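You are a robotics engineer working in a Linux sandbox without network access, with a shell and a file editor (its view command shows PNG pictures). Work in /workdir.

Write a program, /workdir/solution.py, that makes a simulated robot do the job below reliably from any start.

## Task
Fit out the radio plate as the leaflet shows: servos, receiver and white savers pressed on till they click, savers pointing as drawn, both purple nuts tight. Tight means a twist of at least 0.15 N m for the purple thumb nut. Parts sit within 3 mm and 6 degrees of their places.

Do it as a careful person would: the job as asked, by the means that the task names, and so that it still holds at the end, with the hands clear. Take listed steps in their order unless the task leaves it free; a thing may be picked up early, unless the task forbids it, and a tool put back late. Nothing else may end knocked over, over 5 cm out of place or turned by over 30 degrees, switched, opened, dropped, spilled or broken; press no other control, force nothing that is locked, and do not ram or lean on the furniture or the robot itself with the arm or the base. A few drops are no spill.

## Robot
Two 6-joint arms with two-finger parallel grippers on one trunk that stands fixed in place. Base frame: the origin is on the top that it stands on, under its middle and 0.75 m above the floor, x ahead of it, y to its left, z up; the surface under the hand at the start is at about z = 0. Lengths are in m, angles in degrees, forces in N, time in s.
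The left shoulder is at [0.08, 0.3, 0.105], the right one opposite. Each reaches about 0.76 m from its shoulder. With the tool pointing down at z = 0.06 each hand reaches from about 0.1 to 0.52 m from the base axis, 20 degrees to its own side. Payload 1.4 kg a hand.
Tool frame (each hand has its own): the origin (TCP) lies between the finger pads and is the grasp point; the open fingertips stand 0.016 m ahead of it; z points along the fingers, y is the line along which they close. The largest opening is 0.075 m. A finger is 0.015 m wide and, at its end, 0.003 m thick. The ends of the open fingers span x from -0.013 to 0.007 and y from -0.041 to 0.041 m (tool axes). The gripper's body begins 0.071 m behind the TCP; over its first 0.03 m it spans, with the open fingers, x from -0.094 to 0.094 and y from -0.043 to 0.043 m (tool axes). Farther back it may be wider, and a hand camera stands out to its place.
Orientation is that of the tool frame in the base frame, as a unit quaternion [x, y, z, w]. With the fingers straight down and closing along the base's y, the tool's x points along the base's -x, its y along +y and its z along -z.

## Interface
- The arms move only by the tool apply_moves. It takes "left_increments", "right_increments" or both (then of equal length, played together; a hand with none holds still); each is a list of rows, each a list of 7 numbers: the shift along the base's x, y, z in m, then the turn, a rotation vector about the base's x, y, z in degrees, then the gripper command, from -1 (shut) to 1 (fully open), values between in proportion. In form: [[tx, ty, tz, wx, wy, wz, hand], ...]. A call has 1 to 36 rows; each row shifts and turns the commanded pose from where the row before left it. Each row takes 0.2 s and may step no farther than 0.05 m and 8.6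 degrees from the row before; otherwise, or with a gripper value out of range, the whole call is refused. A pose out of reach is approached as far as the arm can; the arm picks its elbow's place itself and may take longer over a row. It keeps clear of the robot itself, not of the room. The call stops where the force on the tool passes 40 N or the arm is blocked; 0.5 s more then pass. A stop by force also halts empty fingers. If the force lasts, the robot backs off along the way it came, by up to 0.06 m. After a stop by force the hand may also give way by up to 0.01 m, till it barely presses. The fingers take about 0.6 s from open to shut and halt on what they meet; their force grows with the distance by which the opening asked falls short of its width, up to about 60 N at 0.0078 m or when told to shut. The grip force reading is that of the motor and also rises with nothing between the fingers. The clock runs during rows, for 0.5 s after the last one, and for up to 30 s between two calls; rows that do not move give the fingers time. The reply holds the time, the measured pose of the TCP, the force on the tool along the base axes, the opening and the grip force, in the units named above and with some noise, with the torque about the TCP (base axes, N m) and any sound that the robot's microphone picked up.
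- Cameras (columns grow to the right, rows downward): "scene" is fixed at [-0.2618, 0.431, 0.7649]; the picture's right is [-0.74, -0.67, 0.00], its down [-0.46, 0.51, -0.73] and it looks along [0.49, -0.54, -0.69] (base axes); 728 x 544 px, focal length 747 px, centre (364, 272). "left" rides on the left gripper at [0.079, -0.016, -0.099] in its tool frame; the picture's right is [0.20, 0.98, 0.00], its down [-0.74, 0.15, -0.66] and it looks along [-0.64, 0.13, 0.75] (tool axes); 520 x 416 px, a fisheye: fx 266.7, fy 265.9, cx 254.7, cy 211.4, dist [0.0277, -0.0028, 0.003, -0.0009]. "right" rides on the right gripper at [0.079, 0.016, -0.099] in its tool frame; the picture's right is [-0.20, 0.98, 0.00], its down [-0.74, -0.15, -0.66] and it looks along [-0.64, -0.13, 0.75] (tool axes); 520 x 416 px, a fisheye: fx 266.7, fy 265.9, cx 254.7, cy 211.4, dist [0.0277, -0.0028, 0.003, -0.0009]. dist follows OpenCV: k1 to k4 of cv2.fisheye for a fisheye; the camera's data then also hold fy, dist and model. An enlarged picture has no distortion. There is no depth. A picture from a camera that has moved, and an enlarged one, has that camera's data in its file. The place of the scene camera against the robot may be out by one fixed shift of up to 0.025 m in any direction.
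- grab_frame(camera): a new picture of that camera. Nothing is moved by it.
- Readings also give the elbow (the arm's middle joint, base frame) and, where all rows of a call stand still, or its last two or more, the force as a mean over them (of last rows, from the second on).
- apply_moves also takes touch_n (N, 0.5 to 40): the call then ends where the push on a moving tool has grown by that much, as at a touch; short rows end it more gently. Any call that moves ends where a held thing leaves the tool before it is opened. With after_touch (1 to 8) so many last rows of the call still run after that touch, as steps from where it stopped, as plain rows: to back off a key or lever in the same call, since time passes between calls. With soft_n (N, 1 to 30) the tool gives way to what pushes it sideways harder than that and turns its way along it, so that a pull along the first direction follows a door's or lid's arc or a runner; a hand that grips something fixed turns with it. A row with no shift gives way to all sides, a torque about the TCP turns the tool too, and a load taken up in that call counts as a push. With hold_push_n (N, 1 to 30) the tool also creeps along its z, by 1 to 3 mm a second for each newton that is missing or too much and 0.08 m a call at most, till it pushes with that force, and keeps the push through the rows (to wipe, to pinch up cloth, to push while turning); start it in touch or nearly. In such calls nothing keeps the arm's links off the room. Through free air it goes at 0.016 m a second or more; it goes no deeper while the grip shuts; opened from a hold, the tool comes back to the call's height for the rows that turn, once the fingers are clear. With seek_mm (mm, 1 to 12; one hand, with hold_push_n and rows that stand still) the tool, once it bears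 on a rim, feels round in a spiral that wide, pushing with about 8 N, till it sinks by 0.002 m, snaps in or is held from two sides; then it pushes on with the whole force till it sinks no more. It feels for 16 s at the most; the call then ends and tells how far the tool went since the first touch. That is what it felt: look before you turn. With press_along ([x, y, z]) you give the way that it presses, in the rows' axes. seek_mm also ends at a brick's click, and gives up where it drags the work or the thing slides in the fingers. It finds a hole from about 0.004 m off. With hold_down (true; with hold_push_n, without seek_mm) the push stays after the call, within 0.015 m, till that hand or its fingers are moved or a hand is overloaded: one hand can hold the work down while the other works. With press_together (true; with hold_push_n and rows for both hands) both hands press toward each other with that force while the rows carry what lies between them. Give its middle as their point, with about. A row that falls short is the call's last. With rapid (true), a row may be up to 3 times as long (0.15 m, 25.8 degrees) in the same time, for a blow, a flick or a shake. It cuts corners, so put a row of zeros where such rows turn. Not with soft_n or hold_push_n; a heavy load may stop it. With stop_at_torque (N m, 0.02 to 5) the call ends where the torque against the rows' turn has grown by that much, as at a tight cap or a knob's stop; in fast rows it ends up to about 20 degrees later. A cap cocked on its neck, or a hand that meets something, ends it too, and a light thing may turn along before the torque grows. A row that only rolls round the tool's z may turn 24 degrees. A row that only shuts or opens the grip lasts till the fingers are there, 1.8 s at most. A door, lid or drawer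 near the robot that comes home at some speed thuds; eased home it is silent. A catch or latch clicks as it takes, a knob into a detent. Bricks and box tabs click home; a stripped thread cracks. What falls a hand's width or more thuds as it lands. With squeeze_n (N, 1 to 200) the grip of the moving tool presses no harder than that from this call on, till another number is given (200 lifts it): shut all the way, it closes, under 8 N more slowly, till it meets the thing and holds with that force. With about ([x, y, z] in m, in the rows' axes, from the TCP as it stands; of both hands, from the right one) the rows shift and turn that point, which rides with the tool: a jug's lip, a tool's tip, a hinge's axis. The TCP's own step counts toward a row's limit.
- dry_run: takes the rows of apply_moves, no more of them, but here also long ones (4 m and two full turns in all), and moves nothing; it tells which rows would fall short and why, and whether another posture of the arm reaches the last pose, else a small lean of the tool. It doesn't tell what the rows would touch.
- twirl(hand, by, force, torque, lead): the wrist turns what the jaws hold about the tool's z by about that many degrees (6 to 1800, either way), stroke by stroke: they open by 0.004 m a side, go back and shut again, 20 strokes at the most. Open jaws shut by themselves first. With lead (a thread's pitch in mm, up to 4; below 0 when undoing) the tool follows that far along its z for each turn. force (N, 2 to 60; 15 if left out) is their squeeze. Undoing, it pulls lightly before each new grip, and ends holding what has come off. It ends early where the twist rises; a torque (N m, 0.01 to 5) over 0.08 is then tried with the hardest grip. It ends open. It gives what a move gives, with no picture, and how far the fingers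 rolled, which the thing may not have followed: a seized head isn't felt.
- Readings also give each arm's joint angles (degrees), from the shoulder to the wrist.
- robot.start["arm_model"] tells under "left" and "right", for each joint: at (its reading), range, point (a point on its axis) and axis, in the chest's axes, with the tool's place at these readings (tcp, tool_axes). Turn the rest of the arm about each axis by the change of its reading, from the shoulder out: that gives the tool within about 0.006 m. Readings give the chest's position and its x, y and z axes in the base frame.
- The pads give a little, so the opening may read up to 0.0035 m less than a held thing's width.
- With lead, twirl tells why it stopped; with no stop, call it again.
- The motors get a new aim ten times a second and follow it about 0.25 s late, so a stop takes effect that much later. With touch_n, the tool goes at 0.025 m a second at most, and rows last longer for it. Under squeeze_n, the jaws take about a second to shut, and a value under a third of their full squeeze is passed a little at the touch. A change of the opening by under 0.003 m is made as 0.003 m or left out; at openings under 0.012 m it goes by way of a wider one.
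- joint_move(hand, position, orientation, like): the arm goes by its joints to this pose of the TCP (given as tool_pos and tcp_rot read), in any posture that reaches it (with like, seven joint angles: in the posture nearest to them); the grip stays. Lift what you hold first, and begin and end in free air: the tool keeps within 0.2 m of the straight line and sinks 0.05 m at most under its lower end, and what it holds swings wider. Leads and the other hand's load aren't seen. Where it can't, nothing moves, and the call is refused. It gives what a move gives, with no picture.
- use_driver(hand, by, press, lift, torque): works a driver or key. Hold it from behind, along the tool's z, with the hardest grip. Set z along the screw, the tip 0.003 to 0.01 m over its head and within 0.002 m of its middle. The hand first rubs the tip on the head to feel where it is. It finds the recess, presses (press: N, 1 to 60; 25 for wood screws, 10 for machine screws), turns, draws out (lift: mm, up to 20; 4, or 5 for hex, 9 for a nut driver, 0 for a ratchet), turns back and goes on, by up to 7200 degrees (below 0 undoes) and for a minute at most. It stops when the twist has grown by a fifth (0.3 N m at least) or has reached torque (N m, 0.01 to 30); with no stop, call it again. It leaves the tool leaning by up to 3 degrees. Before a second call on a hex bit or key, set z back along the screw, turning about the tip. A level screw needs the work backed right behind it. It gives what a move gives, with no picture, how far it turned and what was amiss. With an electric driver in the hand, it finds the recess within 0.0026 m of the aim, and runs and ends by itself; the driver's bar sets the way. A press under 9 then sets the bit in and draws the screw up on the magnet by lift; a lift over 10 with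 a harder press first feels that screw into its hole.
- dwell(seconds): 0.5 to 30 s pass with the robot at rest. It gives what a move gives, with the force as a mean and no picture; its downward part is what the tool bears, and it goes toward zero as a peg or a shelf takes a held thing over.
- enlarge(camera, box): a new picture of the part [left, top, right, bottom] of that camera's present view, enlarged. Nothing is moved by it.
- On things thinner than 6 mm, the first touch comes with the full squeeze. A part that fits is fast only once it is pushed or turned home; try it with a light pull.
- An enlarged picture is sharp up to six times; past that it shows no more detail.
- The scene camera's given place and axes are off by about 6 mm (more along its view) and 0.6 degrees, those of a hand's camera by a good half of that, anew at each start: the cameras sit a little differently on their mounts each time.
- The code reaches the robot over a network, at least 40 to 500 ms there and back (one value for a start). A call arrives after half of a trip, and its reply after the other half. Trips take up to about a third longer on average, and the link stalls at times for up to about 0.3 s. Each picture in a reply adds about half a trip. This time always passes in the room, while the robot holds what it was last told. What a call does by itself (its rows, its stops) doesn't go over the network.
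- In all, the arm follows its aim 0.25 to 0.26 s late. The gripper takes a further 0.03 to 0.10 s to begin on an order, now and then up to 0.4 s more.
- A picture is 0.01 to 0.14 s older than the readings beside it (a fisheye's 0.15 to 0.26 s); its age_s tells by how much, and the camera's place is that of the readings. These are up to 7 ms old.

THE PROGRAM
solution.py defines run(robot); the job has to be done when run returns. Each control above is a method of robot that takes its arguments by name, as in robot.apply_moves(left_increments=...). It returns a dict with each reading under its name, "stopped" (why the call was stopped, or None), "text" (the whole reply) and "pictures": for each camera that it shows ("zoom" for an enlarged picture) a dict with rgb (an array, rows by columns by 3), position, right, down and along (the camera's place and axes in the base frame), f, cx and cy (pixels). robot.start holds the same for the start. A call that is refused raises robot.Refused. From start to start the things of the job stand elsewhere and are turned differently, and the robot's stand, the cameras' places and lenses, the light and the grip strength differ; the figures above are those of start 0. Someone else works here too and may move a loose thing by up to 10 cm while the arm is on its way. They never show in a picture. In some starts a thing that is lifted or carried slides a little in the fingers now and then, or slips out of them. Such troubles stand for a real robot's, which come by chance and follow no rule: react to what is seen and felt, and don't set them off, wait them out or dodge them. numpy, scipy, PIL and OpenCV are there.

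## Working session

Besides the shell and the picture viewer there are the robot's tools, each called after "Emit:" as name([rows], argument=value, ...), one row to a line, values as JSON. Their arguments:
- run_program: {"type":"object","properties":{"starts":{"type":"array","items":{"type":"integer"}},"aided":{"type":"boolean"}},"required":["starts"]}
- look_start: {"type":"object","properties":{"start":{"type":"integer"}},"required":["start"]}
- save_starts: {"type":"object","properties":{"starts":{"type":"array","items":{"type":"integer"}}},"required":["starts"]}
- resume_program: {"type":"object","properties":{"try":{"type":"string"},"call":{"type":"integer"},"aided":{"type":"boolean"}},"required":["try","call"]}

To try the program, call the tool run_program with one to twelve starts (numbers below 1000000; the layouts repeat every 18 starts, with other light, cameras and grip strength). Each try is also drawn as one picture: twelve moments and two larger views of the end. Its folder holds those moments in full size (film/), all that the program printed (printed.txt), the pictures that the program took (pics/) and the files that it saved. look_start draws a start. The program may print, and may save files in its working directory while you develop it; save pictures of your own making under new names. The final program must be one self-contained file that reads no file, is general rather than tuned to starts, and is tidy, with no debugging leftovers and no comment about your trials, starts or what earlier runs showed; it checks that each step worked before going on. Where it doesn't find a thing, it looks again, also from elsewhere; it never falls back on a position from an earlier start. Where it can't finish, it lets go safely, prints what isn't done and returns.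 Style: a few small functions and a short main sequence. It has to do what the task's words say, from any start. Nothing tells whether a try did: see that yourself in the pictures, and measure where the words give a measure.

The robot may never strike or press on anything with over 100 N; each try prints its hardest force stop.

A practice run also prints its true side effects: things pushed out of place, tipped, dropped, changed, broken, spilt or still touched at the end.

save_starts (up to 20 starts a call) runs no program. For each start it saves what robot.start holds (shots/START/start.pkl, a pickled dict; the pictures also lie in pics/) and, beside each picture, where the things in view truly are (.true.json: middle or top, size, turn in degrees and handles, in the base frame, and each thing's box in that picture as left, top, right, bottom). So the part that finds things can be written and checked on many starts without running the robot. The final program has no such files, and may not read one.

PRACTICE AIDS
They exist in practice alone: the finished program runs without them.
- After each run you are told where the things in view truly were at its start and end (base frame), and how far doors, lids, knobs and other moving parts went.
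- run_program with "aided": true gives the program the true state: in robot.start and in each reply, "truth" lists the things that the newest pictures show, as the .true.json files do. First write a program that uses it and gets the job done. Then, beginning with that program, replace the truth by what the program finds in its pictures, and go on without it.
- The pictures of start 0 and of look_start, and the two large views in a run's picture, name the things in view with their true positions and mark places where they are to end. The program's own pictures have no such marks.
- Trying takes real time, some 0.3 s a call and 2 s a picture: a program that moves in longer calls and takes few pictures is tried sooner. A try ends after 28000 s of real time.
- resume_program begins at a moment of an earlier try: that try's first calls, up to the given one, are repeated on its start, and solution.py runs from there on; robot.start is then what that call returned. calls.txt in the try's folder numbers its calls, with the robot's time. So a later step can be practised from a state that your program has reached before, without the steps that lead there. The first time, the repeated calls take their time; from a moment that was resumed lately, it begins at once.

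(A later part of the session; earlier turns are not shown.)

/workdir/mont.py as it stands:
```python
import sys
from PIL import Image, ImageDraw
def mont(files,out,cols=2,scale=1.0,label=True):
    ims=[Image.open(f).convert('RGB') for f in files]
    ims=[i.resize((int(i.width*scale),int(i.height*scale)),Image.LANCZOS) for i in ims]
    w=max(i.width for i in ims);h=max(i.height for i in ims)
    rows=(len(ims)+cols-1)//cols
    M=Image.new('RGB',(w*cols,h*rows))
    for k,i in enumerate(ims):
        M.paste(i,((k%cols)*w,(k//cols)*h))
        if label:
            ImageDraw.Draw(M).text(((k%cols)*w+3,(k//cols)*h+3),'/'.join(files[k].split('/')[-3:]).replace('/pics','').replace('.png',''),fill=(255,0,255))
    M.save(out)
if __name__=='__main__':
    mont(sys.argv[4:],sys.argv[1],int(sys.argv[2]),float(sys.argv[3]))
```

View /workdir/tmp/a.png

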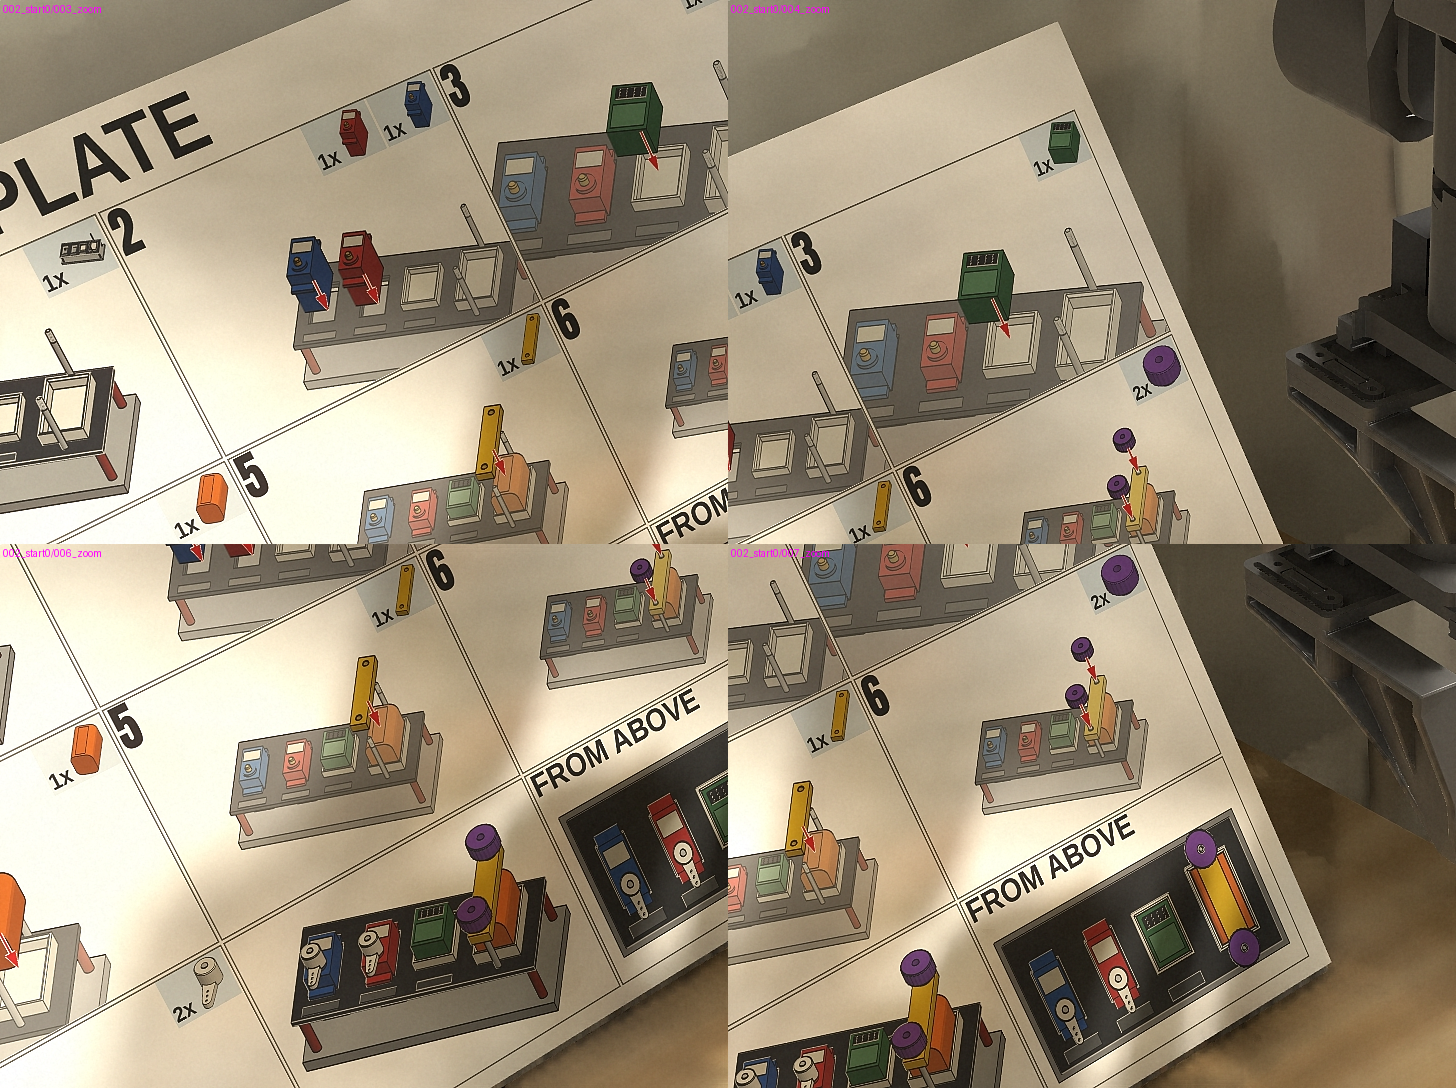

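View /workdir/tmp/b.png

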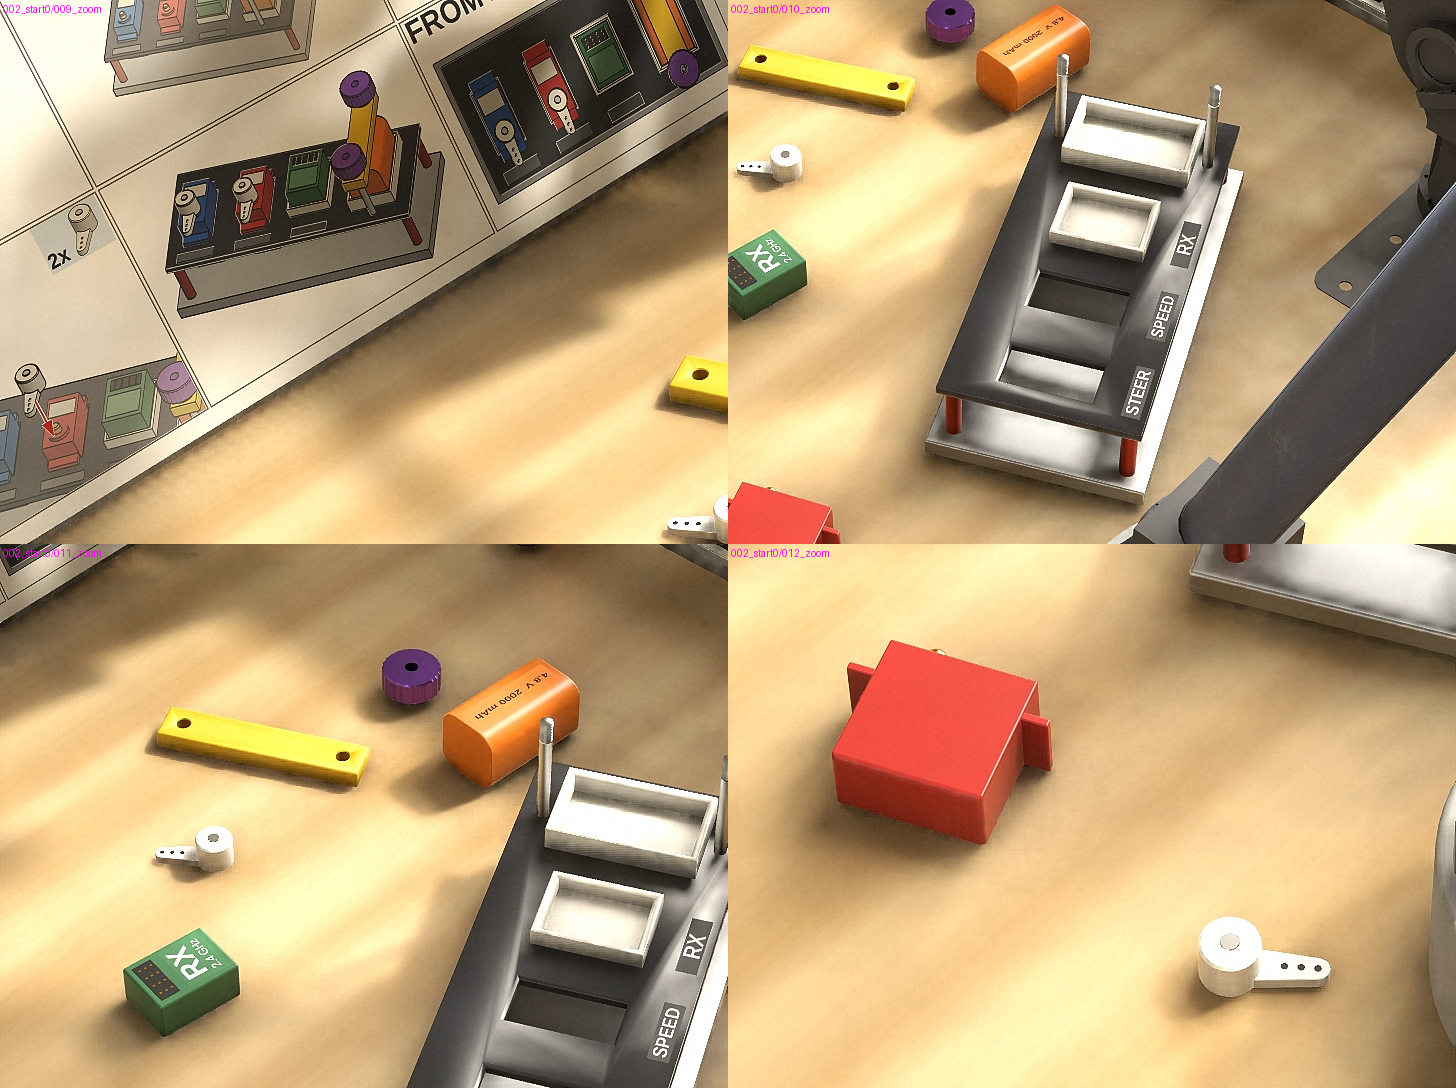

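```bash
cd /workdir; python3 mont.py tmp/a.png 3 0.9 shots/{1,2,3,4,5,6}/pics/000_scene.png
python3 mont.py tmp/b.png 3 0.9 shots/{7,8,9,10,11,12}/pics/000_scene.png
python3 mont.py tmp/c.png 3 0.9 shots/{13,14,15,16,17,0}/pics/000_scene.png
python3 - <<'EOF'
import json,pickle
for s in range(18):
    d=pickle.load(open(f'shots/{s}/start.pkl','rb'))
    T={}
    for c in ['scene','left','right']:
        for t in json.load(open(f'shots/{s}/pics/000_{c}.true.json'))['things']:
            T[(t['name'],tuple(t['centre']))]=t
    print('START',s,d['left_tool_pos'],d['right_tool_pos'],d['chest position'],d['pictures']['scene']['position'], d['pictures']['scene']['along'])
    print('   '+'; '.join(f"{k[0].split()[0]} {k[0].split()[-1]} {t['centre'][0]:.3f},{t['centre'][1]:.3f},{t['centre'][2]:.3f} y{t['yaw']:.0f} t{t['tilt']}" for k,t in sorted(T.items()) if k[0].split()[0] in('radio','orange','yellow','blue','white','red','green','purple')))
    print('   other:',set(k[0] for k in T if k[0].split()[0] not in('radio','orange','yellow','blue','white','red','green','purple')))
EOF
```

```text
START 0 [0.3972, 0.2926, 0.1135] [0.3976, -0.2945, 0.122] [-0.0001, 0.0, 0.1053] [-0.2618  0.431   0.7649] [ 0.4857 -0.541  -0.6866]
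   blue servo 0.379,0.070,0.010 y-31 t90; green receiver 0.277,-0.029,0.009 y-9 t0; orange pack 0.278,-0.219,0.015 y-4 t0; purple nut 0.332,-0.217,0.008 y-94 t0; purple nut 0.368,-0.332,0.008 y101 t0; radio plate 0.155,-0.120,0.045 y-65 t0; red servo 0.166,0.069,0.010 y44 t90; white saver 0.065,0.061,0.006 y-52 t0; white saver 0.328,-0.083,0.006 y131 t0; yellow bar 0.352,-0.147,0.004 y-64 t0
   other: {'brass thumb nut', 'intake trumpet'}
START 1 [0.398, 0.294, 0.119] [0.3981, -0.2936, 0.1273] [-0.0001, 0.0, 0.1049] [-0.2911  0.453   0.5729] [ 0.6811 -0.5231 -0.5123]
   blue servo 0.272,-0.114,0.010 y117 t90; green receiver 0.367,0.068,0.009 y122 t0; orange pack 0.305,-0.206,0.015 y-9 t0; purple nut 0.397,-0.221,0.008 y172 t0; purple nut 0.401,-0.142,0.008 y30 t0; radio plate 0.186,0.058,0.045 y-145 t0; red servo 0.190,-0.215,0.010 y64 t90; white saver 0.215,-0.120,0.006 y1 t0; white saver 0.335,-0.097,0.006 y-81 t0; yellow bar 0.274,-0.328,0.004 y-87 t0
   other: {'brass thumb nut', 'intake trumpet'}
START 2 [0.397, 0.2932, 0.1133] [0.3978, -0.2943, 0.1219] [0.0001, 0.0001, 0.105] [-0.2983  0.5839  1.111 ] [ 0.4057 -0.494  -0.769 ]
   blue servo 0.311,-0.136,0.010 y-110 t90; green receiver 0.384,-0.156,0.009 y124 t0; orange pack 0.378,-0.229,0.015 y-73 t0; purple nut 0.358,-0.295,0.008 y-151 t0; purple nut 0.370,-0.017,0.008 y63 t0; radio plate 0.182,-0.162,0.045 y-76 t0; red servo 0.211,0.065,0.010 y-171 t90; white saver 0.079,0.107,0.006 y-26 t0; white saver 0.385,-0.089,0.006 y-155 t0; yellow bar 0.241,-0.343,0.004 y-85 t0
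   other: {'brass thumb nut', 'intake trumpet'}
START 3 [0.3987, 0.2928, 0.1134] [0.3989, -0.2932, 0.1217] [-0.0001, -0.0, 0.1051] [-0.0317  0.3226  0.8478] [ 0.3096 -0.4979 -0.8101]
   blue servo 0.417,-0.019,0.010 y112 t90; green receiver 0.482,-0.001,0.009 y-126 t0; orange pack 0.307,0.003,0.015 y-93 t0; purple nut 0.209,-0.366,0.008 y155 t0; purple nut 0.425,-0.296,0.008 y162 t0; radio plate 0.255,-0.189,0.045 y-111 t0; red servo 0.111,0.030,0.010 y-134 t90; white saver 0.408,-0.158,0.006 y-132 t0; white saver 0.428,0.047,0.006 y0 t0; yellow bar 0.285,-0.350,0.004 y-63 t0
   other: {'cylinder head', 'brass thumb nut', 'intake trumpet'}
START 4 [0.398, 0.2935, 0.1177] [0.3959, -0.2942, 0.1253] [-0.0, -0.0002, 0.1051] [-0.0214  0.4027  0.8552] [ 0.2909 -0.5678 -0.7701]
   blue servo 0.110,-0.006,0.010 y-34 t90; green receiver 0.351,-0.261,0.009 y-67 t0; orange pack 0.409,-0.134,0.015 y153 t0; purple nut 0.368,-0.195,0.008 y74 t0; purple nut 0.466,-0.113,0.008 y-86 t0; radio plate 0.209,-0.138,0.045 y1 t0; red servo 0.556,0.098,0.010 y126 t90; white saver 0.342,-0.001,0.006 y134 t0; white saver 0.444,0.062,0.006 y45 t0; yellow bar 0.224,-0.330,0.004 y-97 t0
   other: {'cylinder head', 'brass thumb nut', 'intake trumpet'}
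START 5 [0.3981, 0.2935, 0.1134] [0.3991, -0.2936, 0.1215] [0.0001, -0.0001, 0.1049] [ 0.0901 -0.0037  0.9832] [ 0.1935 -0.0816 -0.9777]
   blue servo 0.155,-0.254,0.010 y55 t90; green receiver 0.412,0.060,0.009 y144 t0; orange pack 0.259,0.005,0.015 y75 t0; purple nut 0.357,-0.321,0.008 y139 t0; purple nut 0.381,-0.079,0.008 y-14 t0; radio plate 0.360,-0.178,0.045 y-7 t0; red servo 0.164,0.027,0.010 y-117 t90; white saver 0.269,0.067,0.006 y-15 t0; white saver 0.508,0.143,0.006 y-149 t0; yellow bar 0.269,-0.325,0.004 y-80 t0
   other: {'brass thumb nut', 'intake trumpet'}
START 6 [0.398, 0.2935, 0.1105] [0.3988, -0.2958, 0.1208] [-0.0001, 0.0003, 0.105] [-0.0437  0.1001  0.9557] [ 0.343  -0.1985 -0.9181]
   blue servo 0.096,0.069,0.010 y58 t90; green receiver 0.155,0.212,0.009 y-147 t0; orange pack 0.421,-0.133,0.015 y96 t0; purple nut 0.410,0.034,0.008 y87 t0; purple nut 0.456,0.092,0.008 y74 t0; radio plate 0.227,-0.108,0.045 y-96 t0; red servo 0.207,0.074,0.010 y45 t90; white saver 0.299,0.053,0.006 y53 t0; white saver 0.366,0.126,0.006 y-132 t0; yellow bar 0.396,-0.286,0.004 y-129 t0
   other: {'brass thumb nut', 'intake trumpet'}
START 7 [0.3983, 0.2932, 0.1126] [0.3983, -0.2946, 0.1213] [0.0, 0.0001, 0.105] [-0.1066  0.4688  0.7902] [ 0.3427 -0.6507 -0.6776]
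   blue servo 0.453,-0.249,0.010 y63 t90; green receiver 0.464,-0.072,0.009 y169 t0; orange pack 0.373,-0.255,0.015 y-46 t0; purple nut 0.232,-0.284,0.008 y-56 t0; purple nut 0.432,0.002,0.008 y-25 t0; radio plate 0.250,-0.103,0.045 y-140 t0; red servo 0.370,0.071,0.010 y-157 t90; white saver 0.305,0.069,0.006 y-76 t0; white saver 0.390,-0.089,0.006 y-15 t0; yellow bar 0.201,-0.351,0.004 y-103 t0
   other: {'cylinder head', 'brass thumb nut', 'intake trumpet'}
START 8 [0.3958, 0.2931, 0.1129] [0.187, -0.6283, 0.1171] [0.0001, 0.0001, 0.1049] [-0.0371  0.5028  0.7956] [ 0.2857 -0.6518 -0.7025]
   blue servo 0.336,-0.376,0.010 y18 t90; green receiver 0.458,-0.572,0.009 y74 t0; orange pack 0.164,-0.349,0.015 y-145 t0; purple nut 0.364,-0.588,0.008 y-172 t0; purple nut 0.481,-0.409,0.008 y-31 t0; radio plate 0.348,-0.185,0.045 y82 t0; red servo 0.461,-0.187,0.010 y59 t90; white saver 0.245,-0.164,0.006 y92 t0; white saver 0.428,-0.325,0.006 y67 t0; yellow bar 0.188,-0.531,0.004 y-100 t0
   other: {'engine crankcase', 'wooden shaft rest', 'crankshaft', 'brass thumb nut', 'camshaft', 'intake trumpet'}
START 9 [0.3977, 0.2929, 0.1134] [0.3991, -0.293, 0.1218] [-0.0002, 0.0001, 0.1049] [-0.1154  0.4669  0.6871] [ 0.4337 -0.6817 -0.5892]
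   blue servo 0.092,-0.091,0.010 y-25 t90; green receiver 0.427,-0.127,0.009 y-101 t0; orange pack 0.468,-0.401,0.015 y-6 t0; purple nut 0.397,-0.473,0.008 y168 t0; purple nut 0.503,-0.274,0.008 y-144 t0; radio plate 0.321,-0.248,0.045 y177 t0; red servo 0.504,0.067,0.010 y0 t90; white saver 0.414,-0.041,0.006 y81 t0; white saver 0.498,-0.144,0.006 y-166 t0; yellow bar 0.364,-0.362,0.004 y-114 t0
   other: {'engine crankcase', 'crankshaft', 'brass thumb nut', 'camshaft', 'intake trumpet'}
START 10 [0.3972, 0.2931, 0.1191] [0.3973, -0.2939, 0.1252] [0.0, 0.0, 0.105] [-0.2782  0.3812  0.7164] [ 0.5363 -0.5759 -0.6171]
   blue servo 0.266,0.081,0.010 y-37 t90; green receiver 0.291,-0.045,0.009 y0 t0; orange pack 0.186,-0.293,0.015 y47 t0; purple nut 0.342,-0.248,0.008 y-151 t0; purple nut 0.397,-0.190,0.008 y-174 t0; radio plate 0.204,-0.160,0.045 y8 t0; red servo 0.370,0.096,0.010 y-111 t90; white saver 0.337,-0.124,0.006 y10 t0; white saver 0.450,-0.173,0.006 y-172 t0; yellow bar 0.288,-0.328,0.004 y-81 t0
   other: {'cylinder head', 'brass thumb nut', 'intake trumpet'}
START 11 [0.3976, 0.2939, 0.1121] [0.3982, -0.2945, 0.1211] [-0.0001, 0.0001, 0.1049] [-0.1338 -0.3717  0.8149] [ 0.4131  0.3849 -0.8254]
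   blue servo 0.225,0.177,0.010 y-145 t90; green receiver 0.463,0.214,0.009 y-150 t0; orange pack 0.352,-0.278,0.015 y15 t0; purple nut 0.285,-0.225,0.008 y158 t0; purple nut 0.405,-0.089,0.008 y50 t0; radio plate 0.254,-0.073,0.045 y-94 t0; red servo 0.382,-0.015,0.010 y115 t90; white saver 0.163,-0.021,0.006 y148 t0; white saver 0.397,0.045,0.006 y-74 t0; yellow bar 0.181,-0.223,0.004 y-60 t0
   other: {'brass thumb nut', 'intake trumpet'}
START 12 [0.3978, 0.2935, 0.1136] [0.3992, -0.2952, 0.1223] [-0.0001, -0.0001, 0.105] [-0.3395  0.6558  1.0242] [ 0.4937 -0.5564 -0.6683]
   blue servo 0.325,-0.135,0.010 y28 t90; green receiver 0.360,-0.235,0.009 y0 t0; orange pack 0.329,-0.060,0.015 y92 t0; purple nut 0.338,0.006,0.008 y51 t0; purple nut 0.489,-0.354,0.008 y131 t0; radio plate 0.187,-0.089,0.045 y-114 t0; red servo 0.320,0.078,0.010 y41 t90; white saver 0.182,0.067,0.006 y-138 t0; white saver 0.420,-0.322,0.006 y78 t0; yellow bar 0.343,-0.348,0.004 y-99 t0
   other: {'cylinder head', 'brass thumb nut', 'intake trumpet'}
START 13 [0.3983, 0.2937, 0.1131] [0.3995, -0.2938, 0.1215] [-0.0, -0.0, 0.1051] [-0.4047  0.6732  0.9349] [ 0.5606 -0.5868 -0.5843]
   blue servo 0.494,-0.035,0.010 y-65 t90; green receiver 0.472,-0.182,0.009 y110 t0; orange pack 0.412,-0.244,0.015 y-64 t0; purple nut 0.347,-0.175,0.008 y-1 t0; purple nut 0.497,-0.254,0.008 y112 t0; radio plate 0.183,-0.081,0.045 y-175 t0; red servo 0.379,0.055,0.010 y-75 t90; white saver 0.282,-0.266,0.006 y-49 t0; white saver 0.345,-0.059,0.006 y172 t0; yellow bar 0.437,-0.307,0.004 y-102 t0
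   other: {'cylinder head', 'brass thumb nut', 'intake trumpet'}
START 14 [0.3984, 0.2936, 0.1125] [0.3983, -0.2932, 0.1212] [-0.0001, -0.0001, 0.1052] [-0.0925  0.4126  0.7387] [ 0.4066 -0.638  -0.654 ]
   blue servo 0.479,-0.212,0.010 y-177 t90; green receiver 0.337,-0.032,0.009 y-82 t0; orange pack 0.170,-0.206,0.015 y44 t0; purple nut 0.408,-0.409,0.008 y96 t0; purple nut 0.429,-0.299,0.008 y96 t0; radio plate 0.316,-0.188,0.045 y-81 t0; red servo 0.434,-0.008,0.010 y-138 t90; white saver 0.337,0.053,0.006 y18 t0; white saver 0.505,-0.069,0.006 y107 t0; yellow bar 0.330,-0.356,0.004 y-77 t0
   other: {'cylinder head', 'brass thumb nut', 'intake trumpet'}
START 15 [0.3976, 0.2935, 0.1134] [0.3981, -0.2935, 0.1217] [-0.0001, 0.0, 0.1051] [-0.205   0.4476  0.6922] [ 0.5319 -0.6086 -0.5888]
   blue servo 0.431,0.076,0.010 y29 t90; green receiver 0.176,0.001,0.009 y4 t0; orange pack 0.142,-0.228,0.015 y155 t0; purple nut 0.402,-0.345,0.008 y-117 t0; purple nut 0.436,-0.003,0.008 y-59 t0; radio plate 0.334,-0.134,0.045 y-90 t0; red servo 0.228,-0.184,0.010 y-81 t90; white saver 0.421,-0.271,0.006 y35 t0; white saver 0.494,-0.180,0.006 y170 t0; yellow bar 0.229,-0.369,0.004 y-103 t0
   other: {'cylinder head', 'brass thumb nut', 'intake trumpet'}
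START 16 [0.3978, 0.2931, 0.1119] [0.3976, -0.2939, 0.121] [-0.0, -0.0, 0.1051] [-0.1108  0.3244  0.8388] [ 0.4037 -0.4653 -0.7877]
   blue servo 0.239,0.132,0.010 y-56 t90; green receiver 0.336,-0.194,0.009 y-84 t0; orange pack 0.166,-0.201,0.015 y-144 t0; purple nut 0.182,-0.284,0.008 y120 t0; purple nut 0.354,0.179,0.008 y-180 t0; radio plate 0.194,-0.059,0.045 y-177 t0; red servo 0.394,0.064,0.010 y108 t90; white saver 0.329,0.020,0.006 y-110 t0; white saver 0.344,-0.063,0.006 y65 t0; yellow bar 0.318,-0.276,0.004 y-99 t0
   other: {'brass thumb nut', 'intake trumpet'}
START 17 [0.397, 0.293, 0.1199] [0.3976, -0.2932, 0.1222] [0.0, 0.0, 0.105] [-0.0217  0.1211  0.9495] [ 0.305  -0.241  -0.9214]
   blue servo 0.426,-0.033,0.010 y11 t90; green receiver 0.412,-0.095,0.009 y121 t0; orange pack 0.472,-0.268,0.015 y115 t0; purple nut 0.409,-0.160,0.008 y-119 t0; purple nut 0.460,-0.327,0.008 y-164 t0; radio plate 0.270,-0.190,0.045 y-174 t0; red servo 0.126,0.086,0.010 y-54 t90; white saver 0.248,0.103,0.006 y-67 t0; white saver 0.298,0.073,0.006 y1 t0; yellow bar 0.253,-0.351,0.004 y-115 t0
   other: {'cylinder head', 'brass thumb nut', 'intake trumpet'}
```

View /workdir/tmp/a.png

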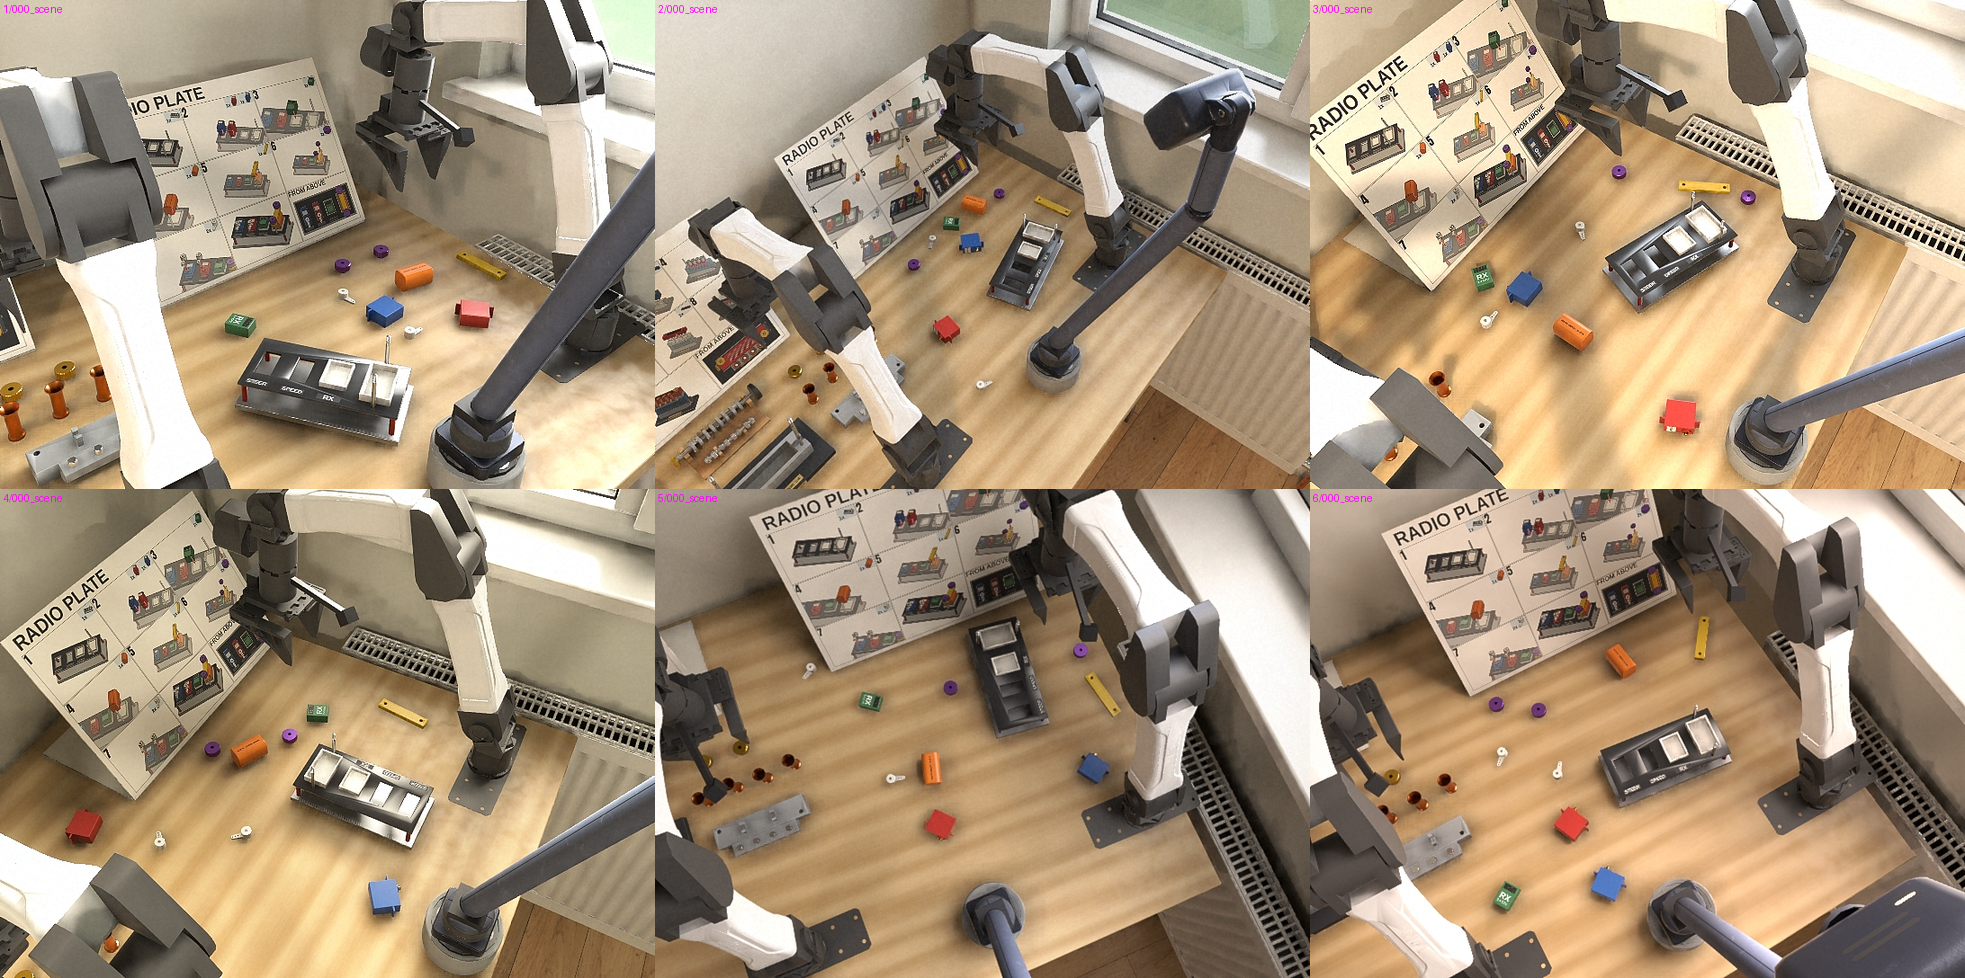

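View /workdir/tmp/b.png

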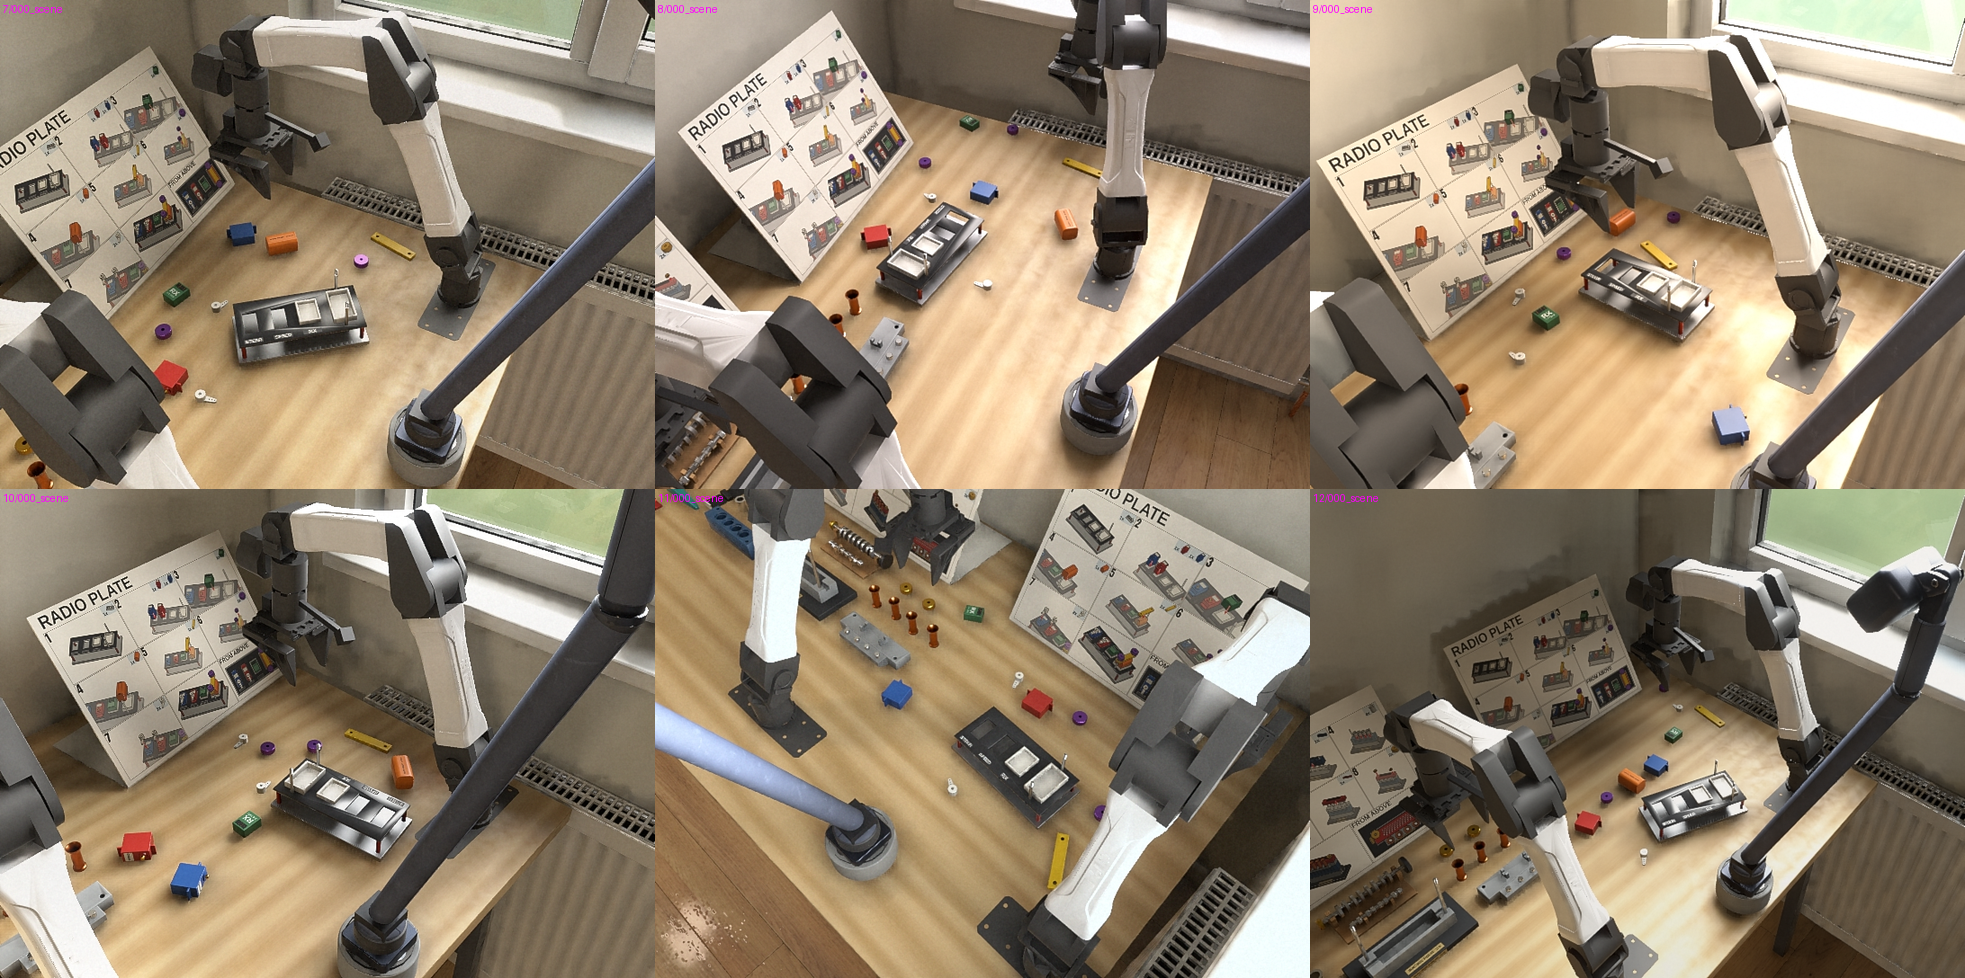

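View /workdir/tmp/c.png

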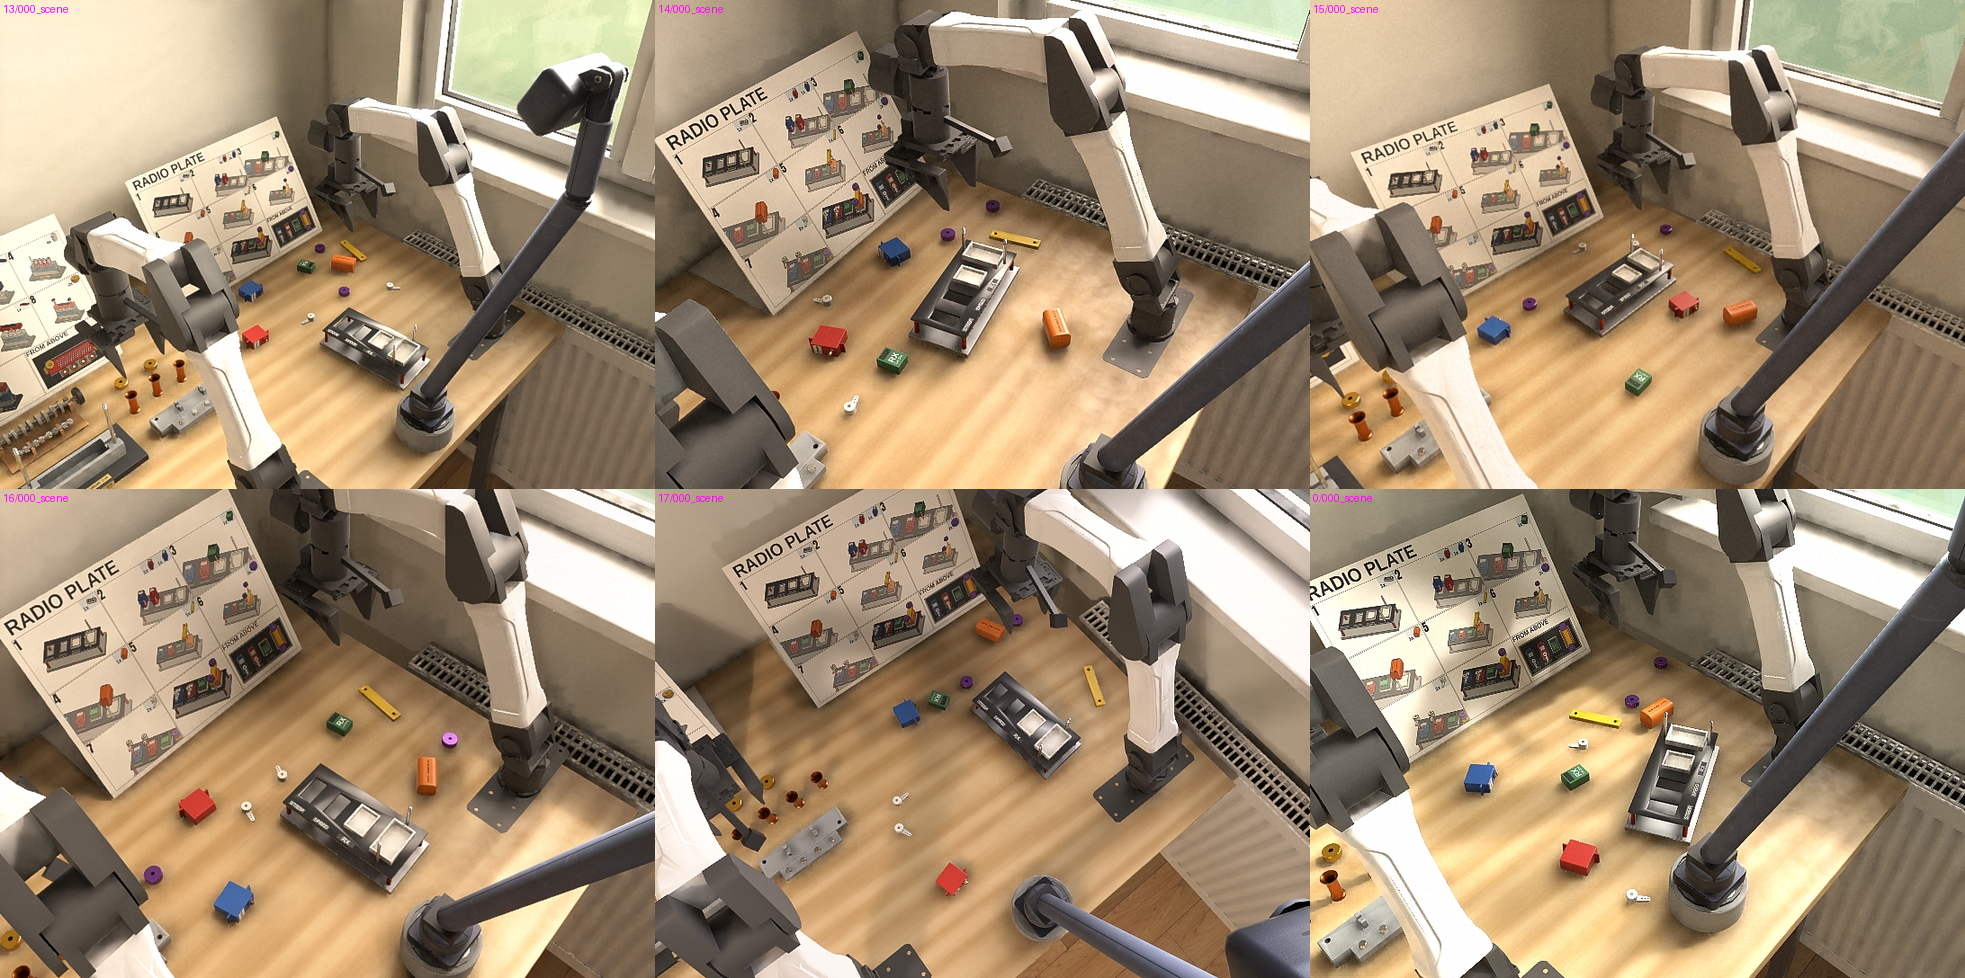

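```bash
cd /workdir; cat > solution.py <<'EOF'
import numpy as np, time, os, sys
from scipy.spatial.transform import Rotation as Ro
def run(robot):
    print(os.getcwd(), os.path.exists('/workdir/mont.py'), os.cpu_count(), [m for m in dir(robot) if not m.startswith('_')])
    def tm(name,**k):
        t=time.time(); r=getattr(robot,name)(**k)
        print('---',name,round(time.time()-t,2),'s real; pics',list(r.get('pictures',{}).keys()), 'keys', [k for k in r if k not in robot.start])
        return r
    r=tm('apply_moves',right_increments=[[-0.02,0.02,0.012,0,0,0,1]]*5)
    print(r['text'])
    r=tm('dwell',seconds=1)
    print(r['text'])
    r=tm('grab_frame',camera='right')
    print(r['text']); print(r.get('truth'))
    r=tm('dry_run',right_increments=[[0.3,0.2,0,0,0,0,1]])
    print(r['text'])
    r=tm('apply_moves',right_increments=[[-0.02,0.02,-0.005,0,0,0,1]]*4)
    print(r['text'])
    r=tm('grab_frame',camera='right')
    for b in ([0,0,520,416],[130,0,390,208],[195,50,325,154],[220,80,307,149],[150,130,350,290]):
        r=tm('enlarge',camera='right',box=b)
        p=r['pictures']['zoom']
        print(b,p['rgb'].shape,{k:v for k,v in p.items() if k!='rgb'})
    print(r['text'])
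    r=tm('enlarge',camera='scene',box=[250,50,480,330])
EOF
```

```text
(no output)
```

Emit:
run_program(starts=[0], aided=true)

```text
start 0: the program ran to its end; ended at 7 s after 12 calls; force stops 0; side effects: none; picture: runs/003_start0/film.png
truly, at the start (base frame, m): radio plate middle [0.155, -0.12, 0.045], turned -65.0 degrees; orange battery pack middle [0.278, -0.219, 0.015], turned -4.0 degrees; yellow battery bar middle [0.352, -0.147, 0.004], turned -64.0 degrees; blue servo middle [0.379, 0.07, 0.01], turned -31.0 degrees; white servo saver middle [0.065, 0.061, 0.006], turned -52.0 degrees; red servo middle [0.166, 0.069, 0.01], turned 44.0 degrees; white servo saver middle [0.328, -0.083, 0.006], turned 131.0 degrees; green receiver middle [0.277, -0.029, 0.009], turned -9.0 degrees; purple thumb nut middle [0.332, -0.217, 0.008], turned -94.0 degrees; purple thumb nut middle [0.368, -0.332, 0.008], turned 101.0 degrees; intake trumpet middle [0.355, 0.271, 0.021], turned -90.0 degrees; intake trumpet middle [0.359, 0.323, 0.021], turned -90.0 degrees; brass thumb nut middle [0.42, 0.295, 0.008], turned -90.0 degrees; intake trumpet middle [0.359, 0.219, 0.021], turned -90.0 degrees; brass thumb nut middle [0.42, 0.36, 0.008], turned -90.0 degrees; intake trumpet middle [0.355, 0.375, 0.021], turned -90.0 degrees
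truly, at the end (base frame, m): radio plate middle [0.155, -0.12, 0.045], turned -65.0 degrees; orange battery pack middle [0.278, -0.219, 0.015], turned -4.0 degrees; yellow battery bar middle [0.352, -0.147, 0.004], turned -64.0 degrees; blue servo middle [0.379, 0.07, 0.01], turned -31.0 degrees; white servo saver middle [0.065, 0.061, 0.006], turned -52.0 degrees; red servo middle [0.166, 0.069, 0.01], turned 44.0 degrees; white servo saver middle [0.328, -0.083, 0.006], turned 131.0 degrees; green receiver middle [0.277, -0.029, 0.009], turned -9.0 degrees; purple thumb nut middle [0.332, -0.217, 0.008], turned -94.0 degrees; intake trumpet middle [0.355, 0.271, 0.021], turned -90.0 degrees; intake trumpet middle [0.359, 0.323, 0.021], turned -90.0 degrees; brass thumb nut middle [0.42, 0.295, 0.008], turned -90.0 degrees; intake trumpet middle [0.359, 0.219, 0.021], turned -90.0 degrees; brass thumb nut middle [0.42, 0.36, 0.008], turned -90.0 degrees; intake trumpet middle [0.355, 0.375, 0.021], turned -90.0 degrees; cylinder head middle [0.274, 0.3, 0.017], turned -90.0 degrees
2981, 0.3441]
right_tool_pos: [0.2324, -0.1315, 0.1517]
right_tcp_rot: [-0.025, 1.0, -0.001, -0.018]
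right_contact_force: [3.5, 2.8, 2.3]
right_moment: [-0.09, -0.02, 0.05]
right_width: 0.0749
right_finger_force: 0.0
right_joint angles: [37.7, 2.5, 0.0, 96.4, 82.8, 88.9, 34.7]
right_elbow: [0.085, -0.281, 0.369]
right joints allow a turn about the tool's z of: [80.0, -170.0]
chest position: [-0.0001, 0.0, 0.1053]
chest axes: [[1.0, 0.0, 0.0], [0.0, 1.0, 0.0], [0.0, 0.0, 1.0]]
--- grab_frame 1.03 s real; pics ['right'] keys ['taken']
--- enlarge 0.75 s real; pics ['zoom'] keys ['0.45 times; it has an f, cx and cy of its own']
[0, 0, 520, 416] (520, 520, 3) {'position': array([ 0.1567, -0.1158,  0.2539]), 'right': array([ 0.1737,  0.9848, -0.0066]), 'down': array([ 0.7627, -0.1303,  0.6335]), 'along': array([ 0.623 , -0.1151, -0.7737]), 'f': 121.3, 'cx': 259.8, 'cy': 259.8, 'age_s': 0.249}
--- enlarge 0.74 s real; pics ['zoom'] keys ['1.44 times; it has an f, cx and cy of its own']
[130, 0, 390, 208] (520, 520, 3) {'position': array([ 0.1567, -0.1157,  0.2539]), 'right': array([ 0.1748,  0.9846, -0.0065]), 'down': array([ 0.7625, -0.1312,  0.6336]), 'along': array([ 0.6229, -0.1158, -0.7736]), 'f': 384.7, 'cx': 246.9, 'cy': 476.1, 'age_s': 0.243}
--- enlarge 0.7 s real; pics ['zoom'] keys ['3.46 times; it has an f, cx and cy of its own']
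[195, 50, 325, 154] (520, 520, 3) {'position': array([ 0.1567, -0.1157,  0.2539]), 'right': array([ 0.175 ,  0.9846, -0.0065]), 'down': array([ 0.7625, -0.1314,  0.6336]), 'along': array([ 0.6229, -0.1159, -0.7736]), 'f': 923.3, 'cx': 237.6, 'cy': 685.8, 'age_s': 0.249}
--- enlarge 0.7 s real; pics ['zoom'] keys ['5.47 times; it has an f, cx and cy of its own']
[220, 80, 307, 149] (520, 520, 3) {'position': array([ 0.1567, -0.1157,  0.2539]), 'right': array([ 0.1751,  0.9846, -0.0065]), 'down': array([ 0.7625, -0.1314,  0.6335]), 'along': array([ 0.6229, -0.1159, -0.7737]), 'f': 1459.4, 'cx': 206.1, 'cy': 829.3, 'age_s': 0.253}
--- enlarge 0.69 s real; pics ['zoom'] keys ['2.41 times; it has an f, cx and cy of its own']
[150, 130, 350, 290] (520, 520, 3) {'position': array([ 0.1567, -0.1157,  0.2539]), 'right': array([ 0.175 ,  0.9846, -0.0066]), 'down': array([ 0.7625, -0.1314,  0.6335]), 'along': array([ 0.6229, -0.1159, -0.7737]), 'f': 642.8, 'cx': 273.1, 'cy': 263.6, 'age_s': 0.236}
2.41 times; it has an f, cx and cy of its own
--- enlarge 0.58 s real; pics ['zoom'] keys ['1.94 times; it has an f, cx and cy of its own']
```

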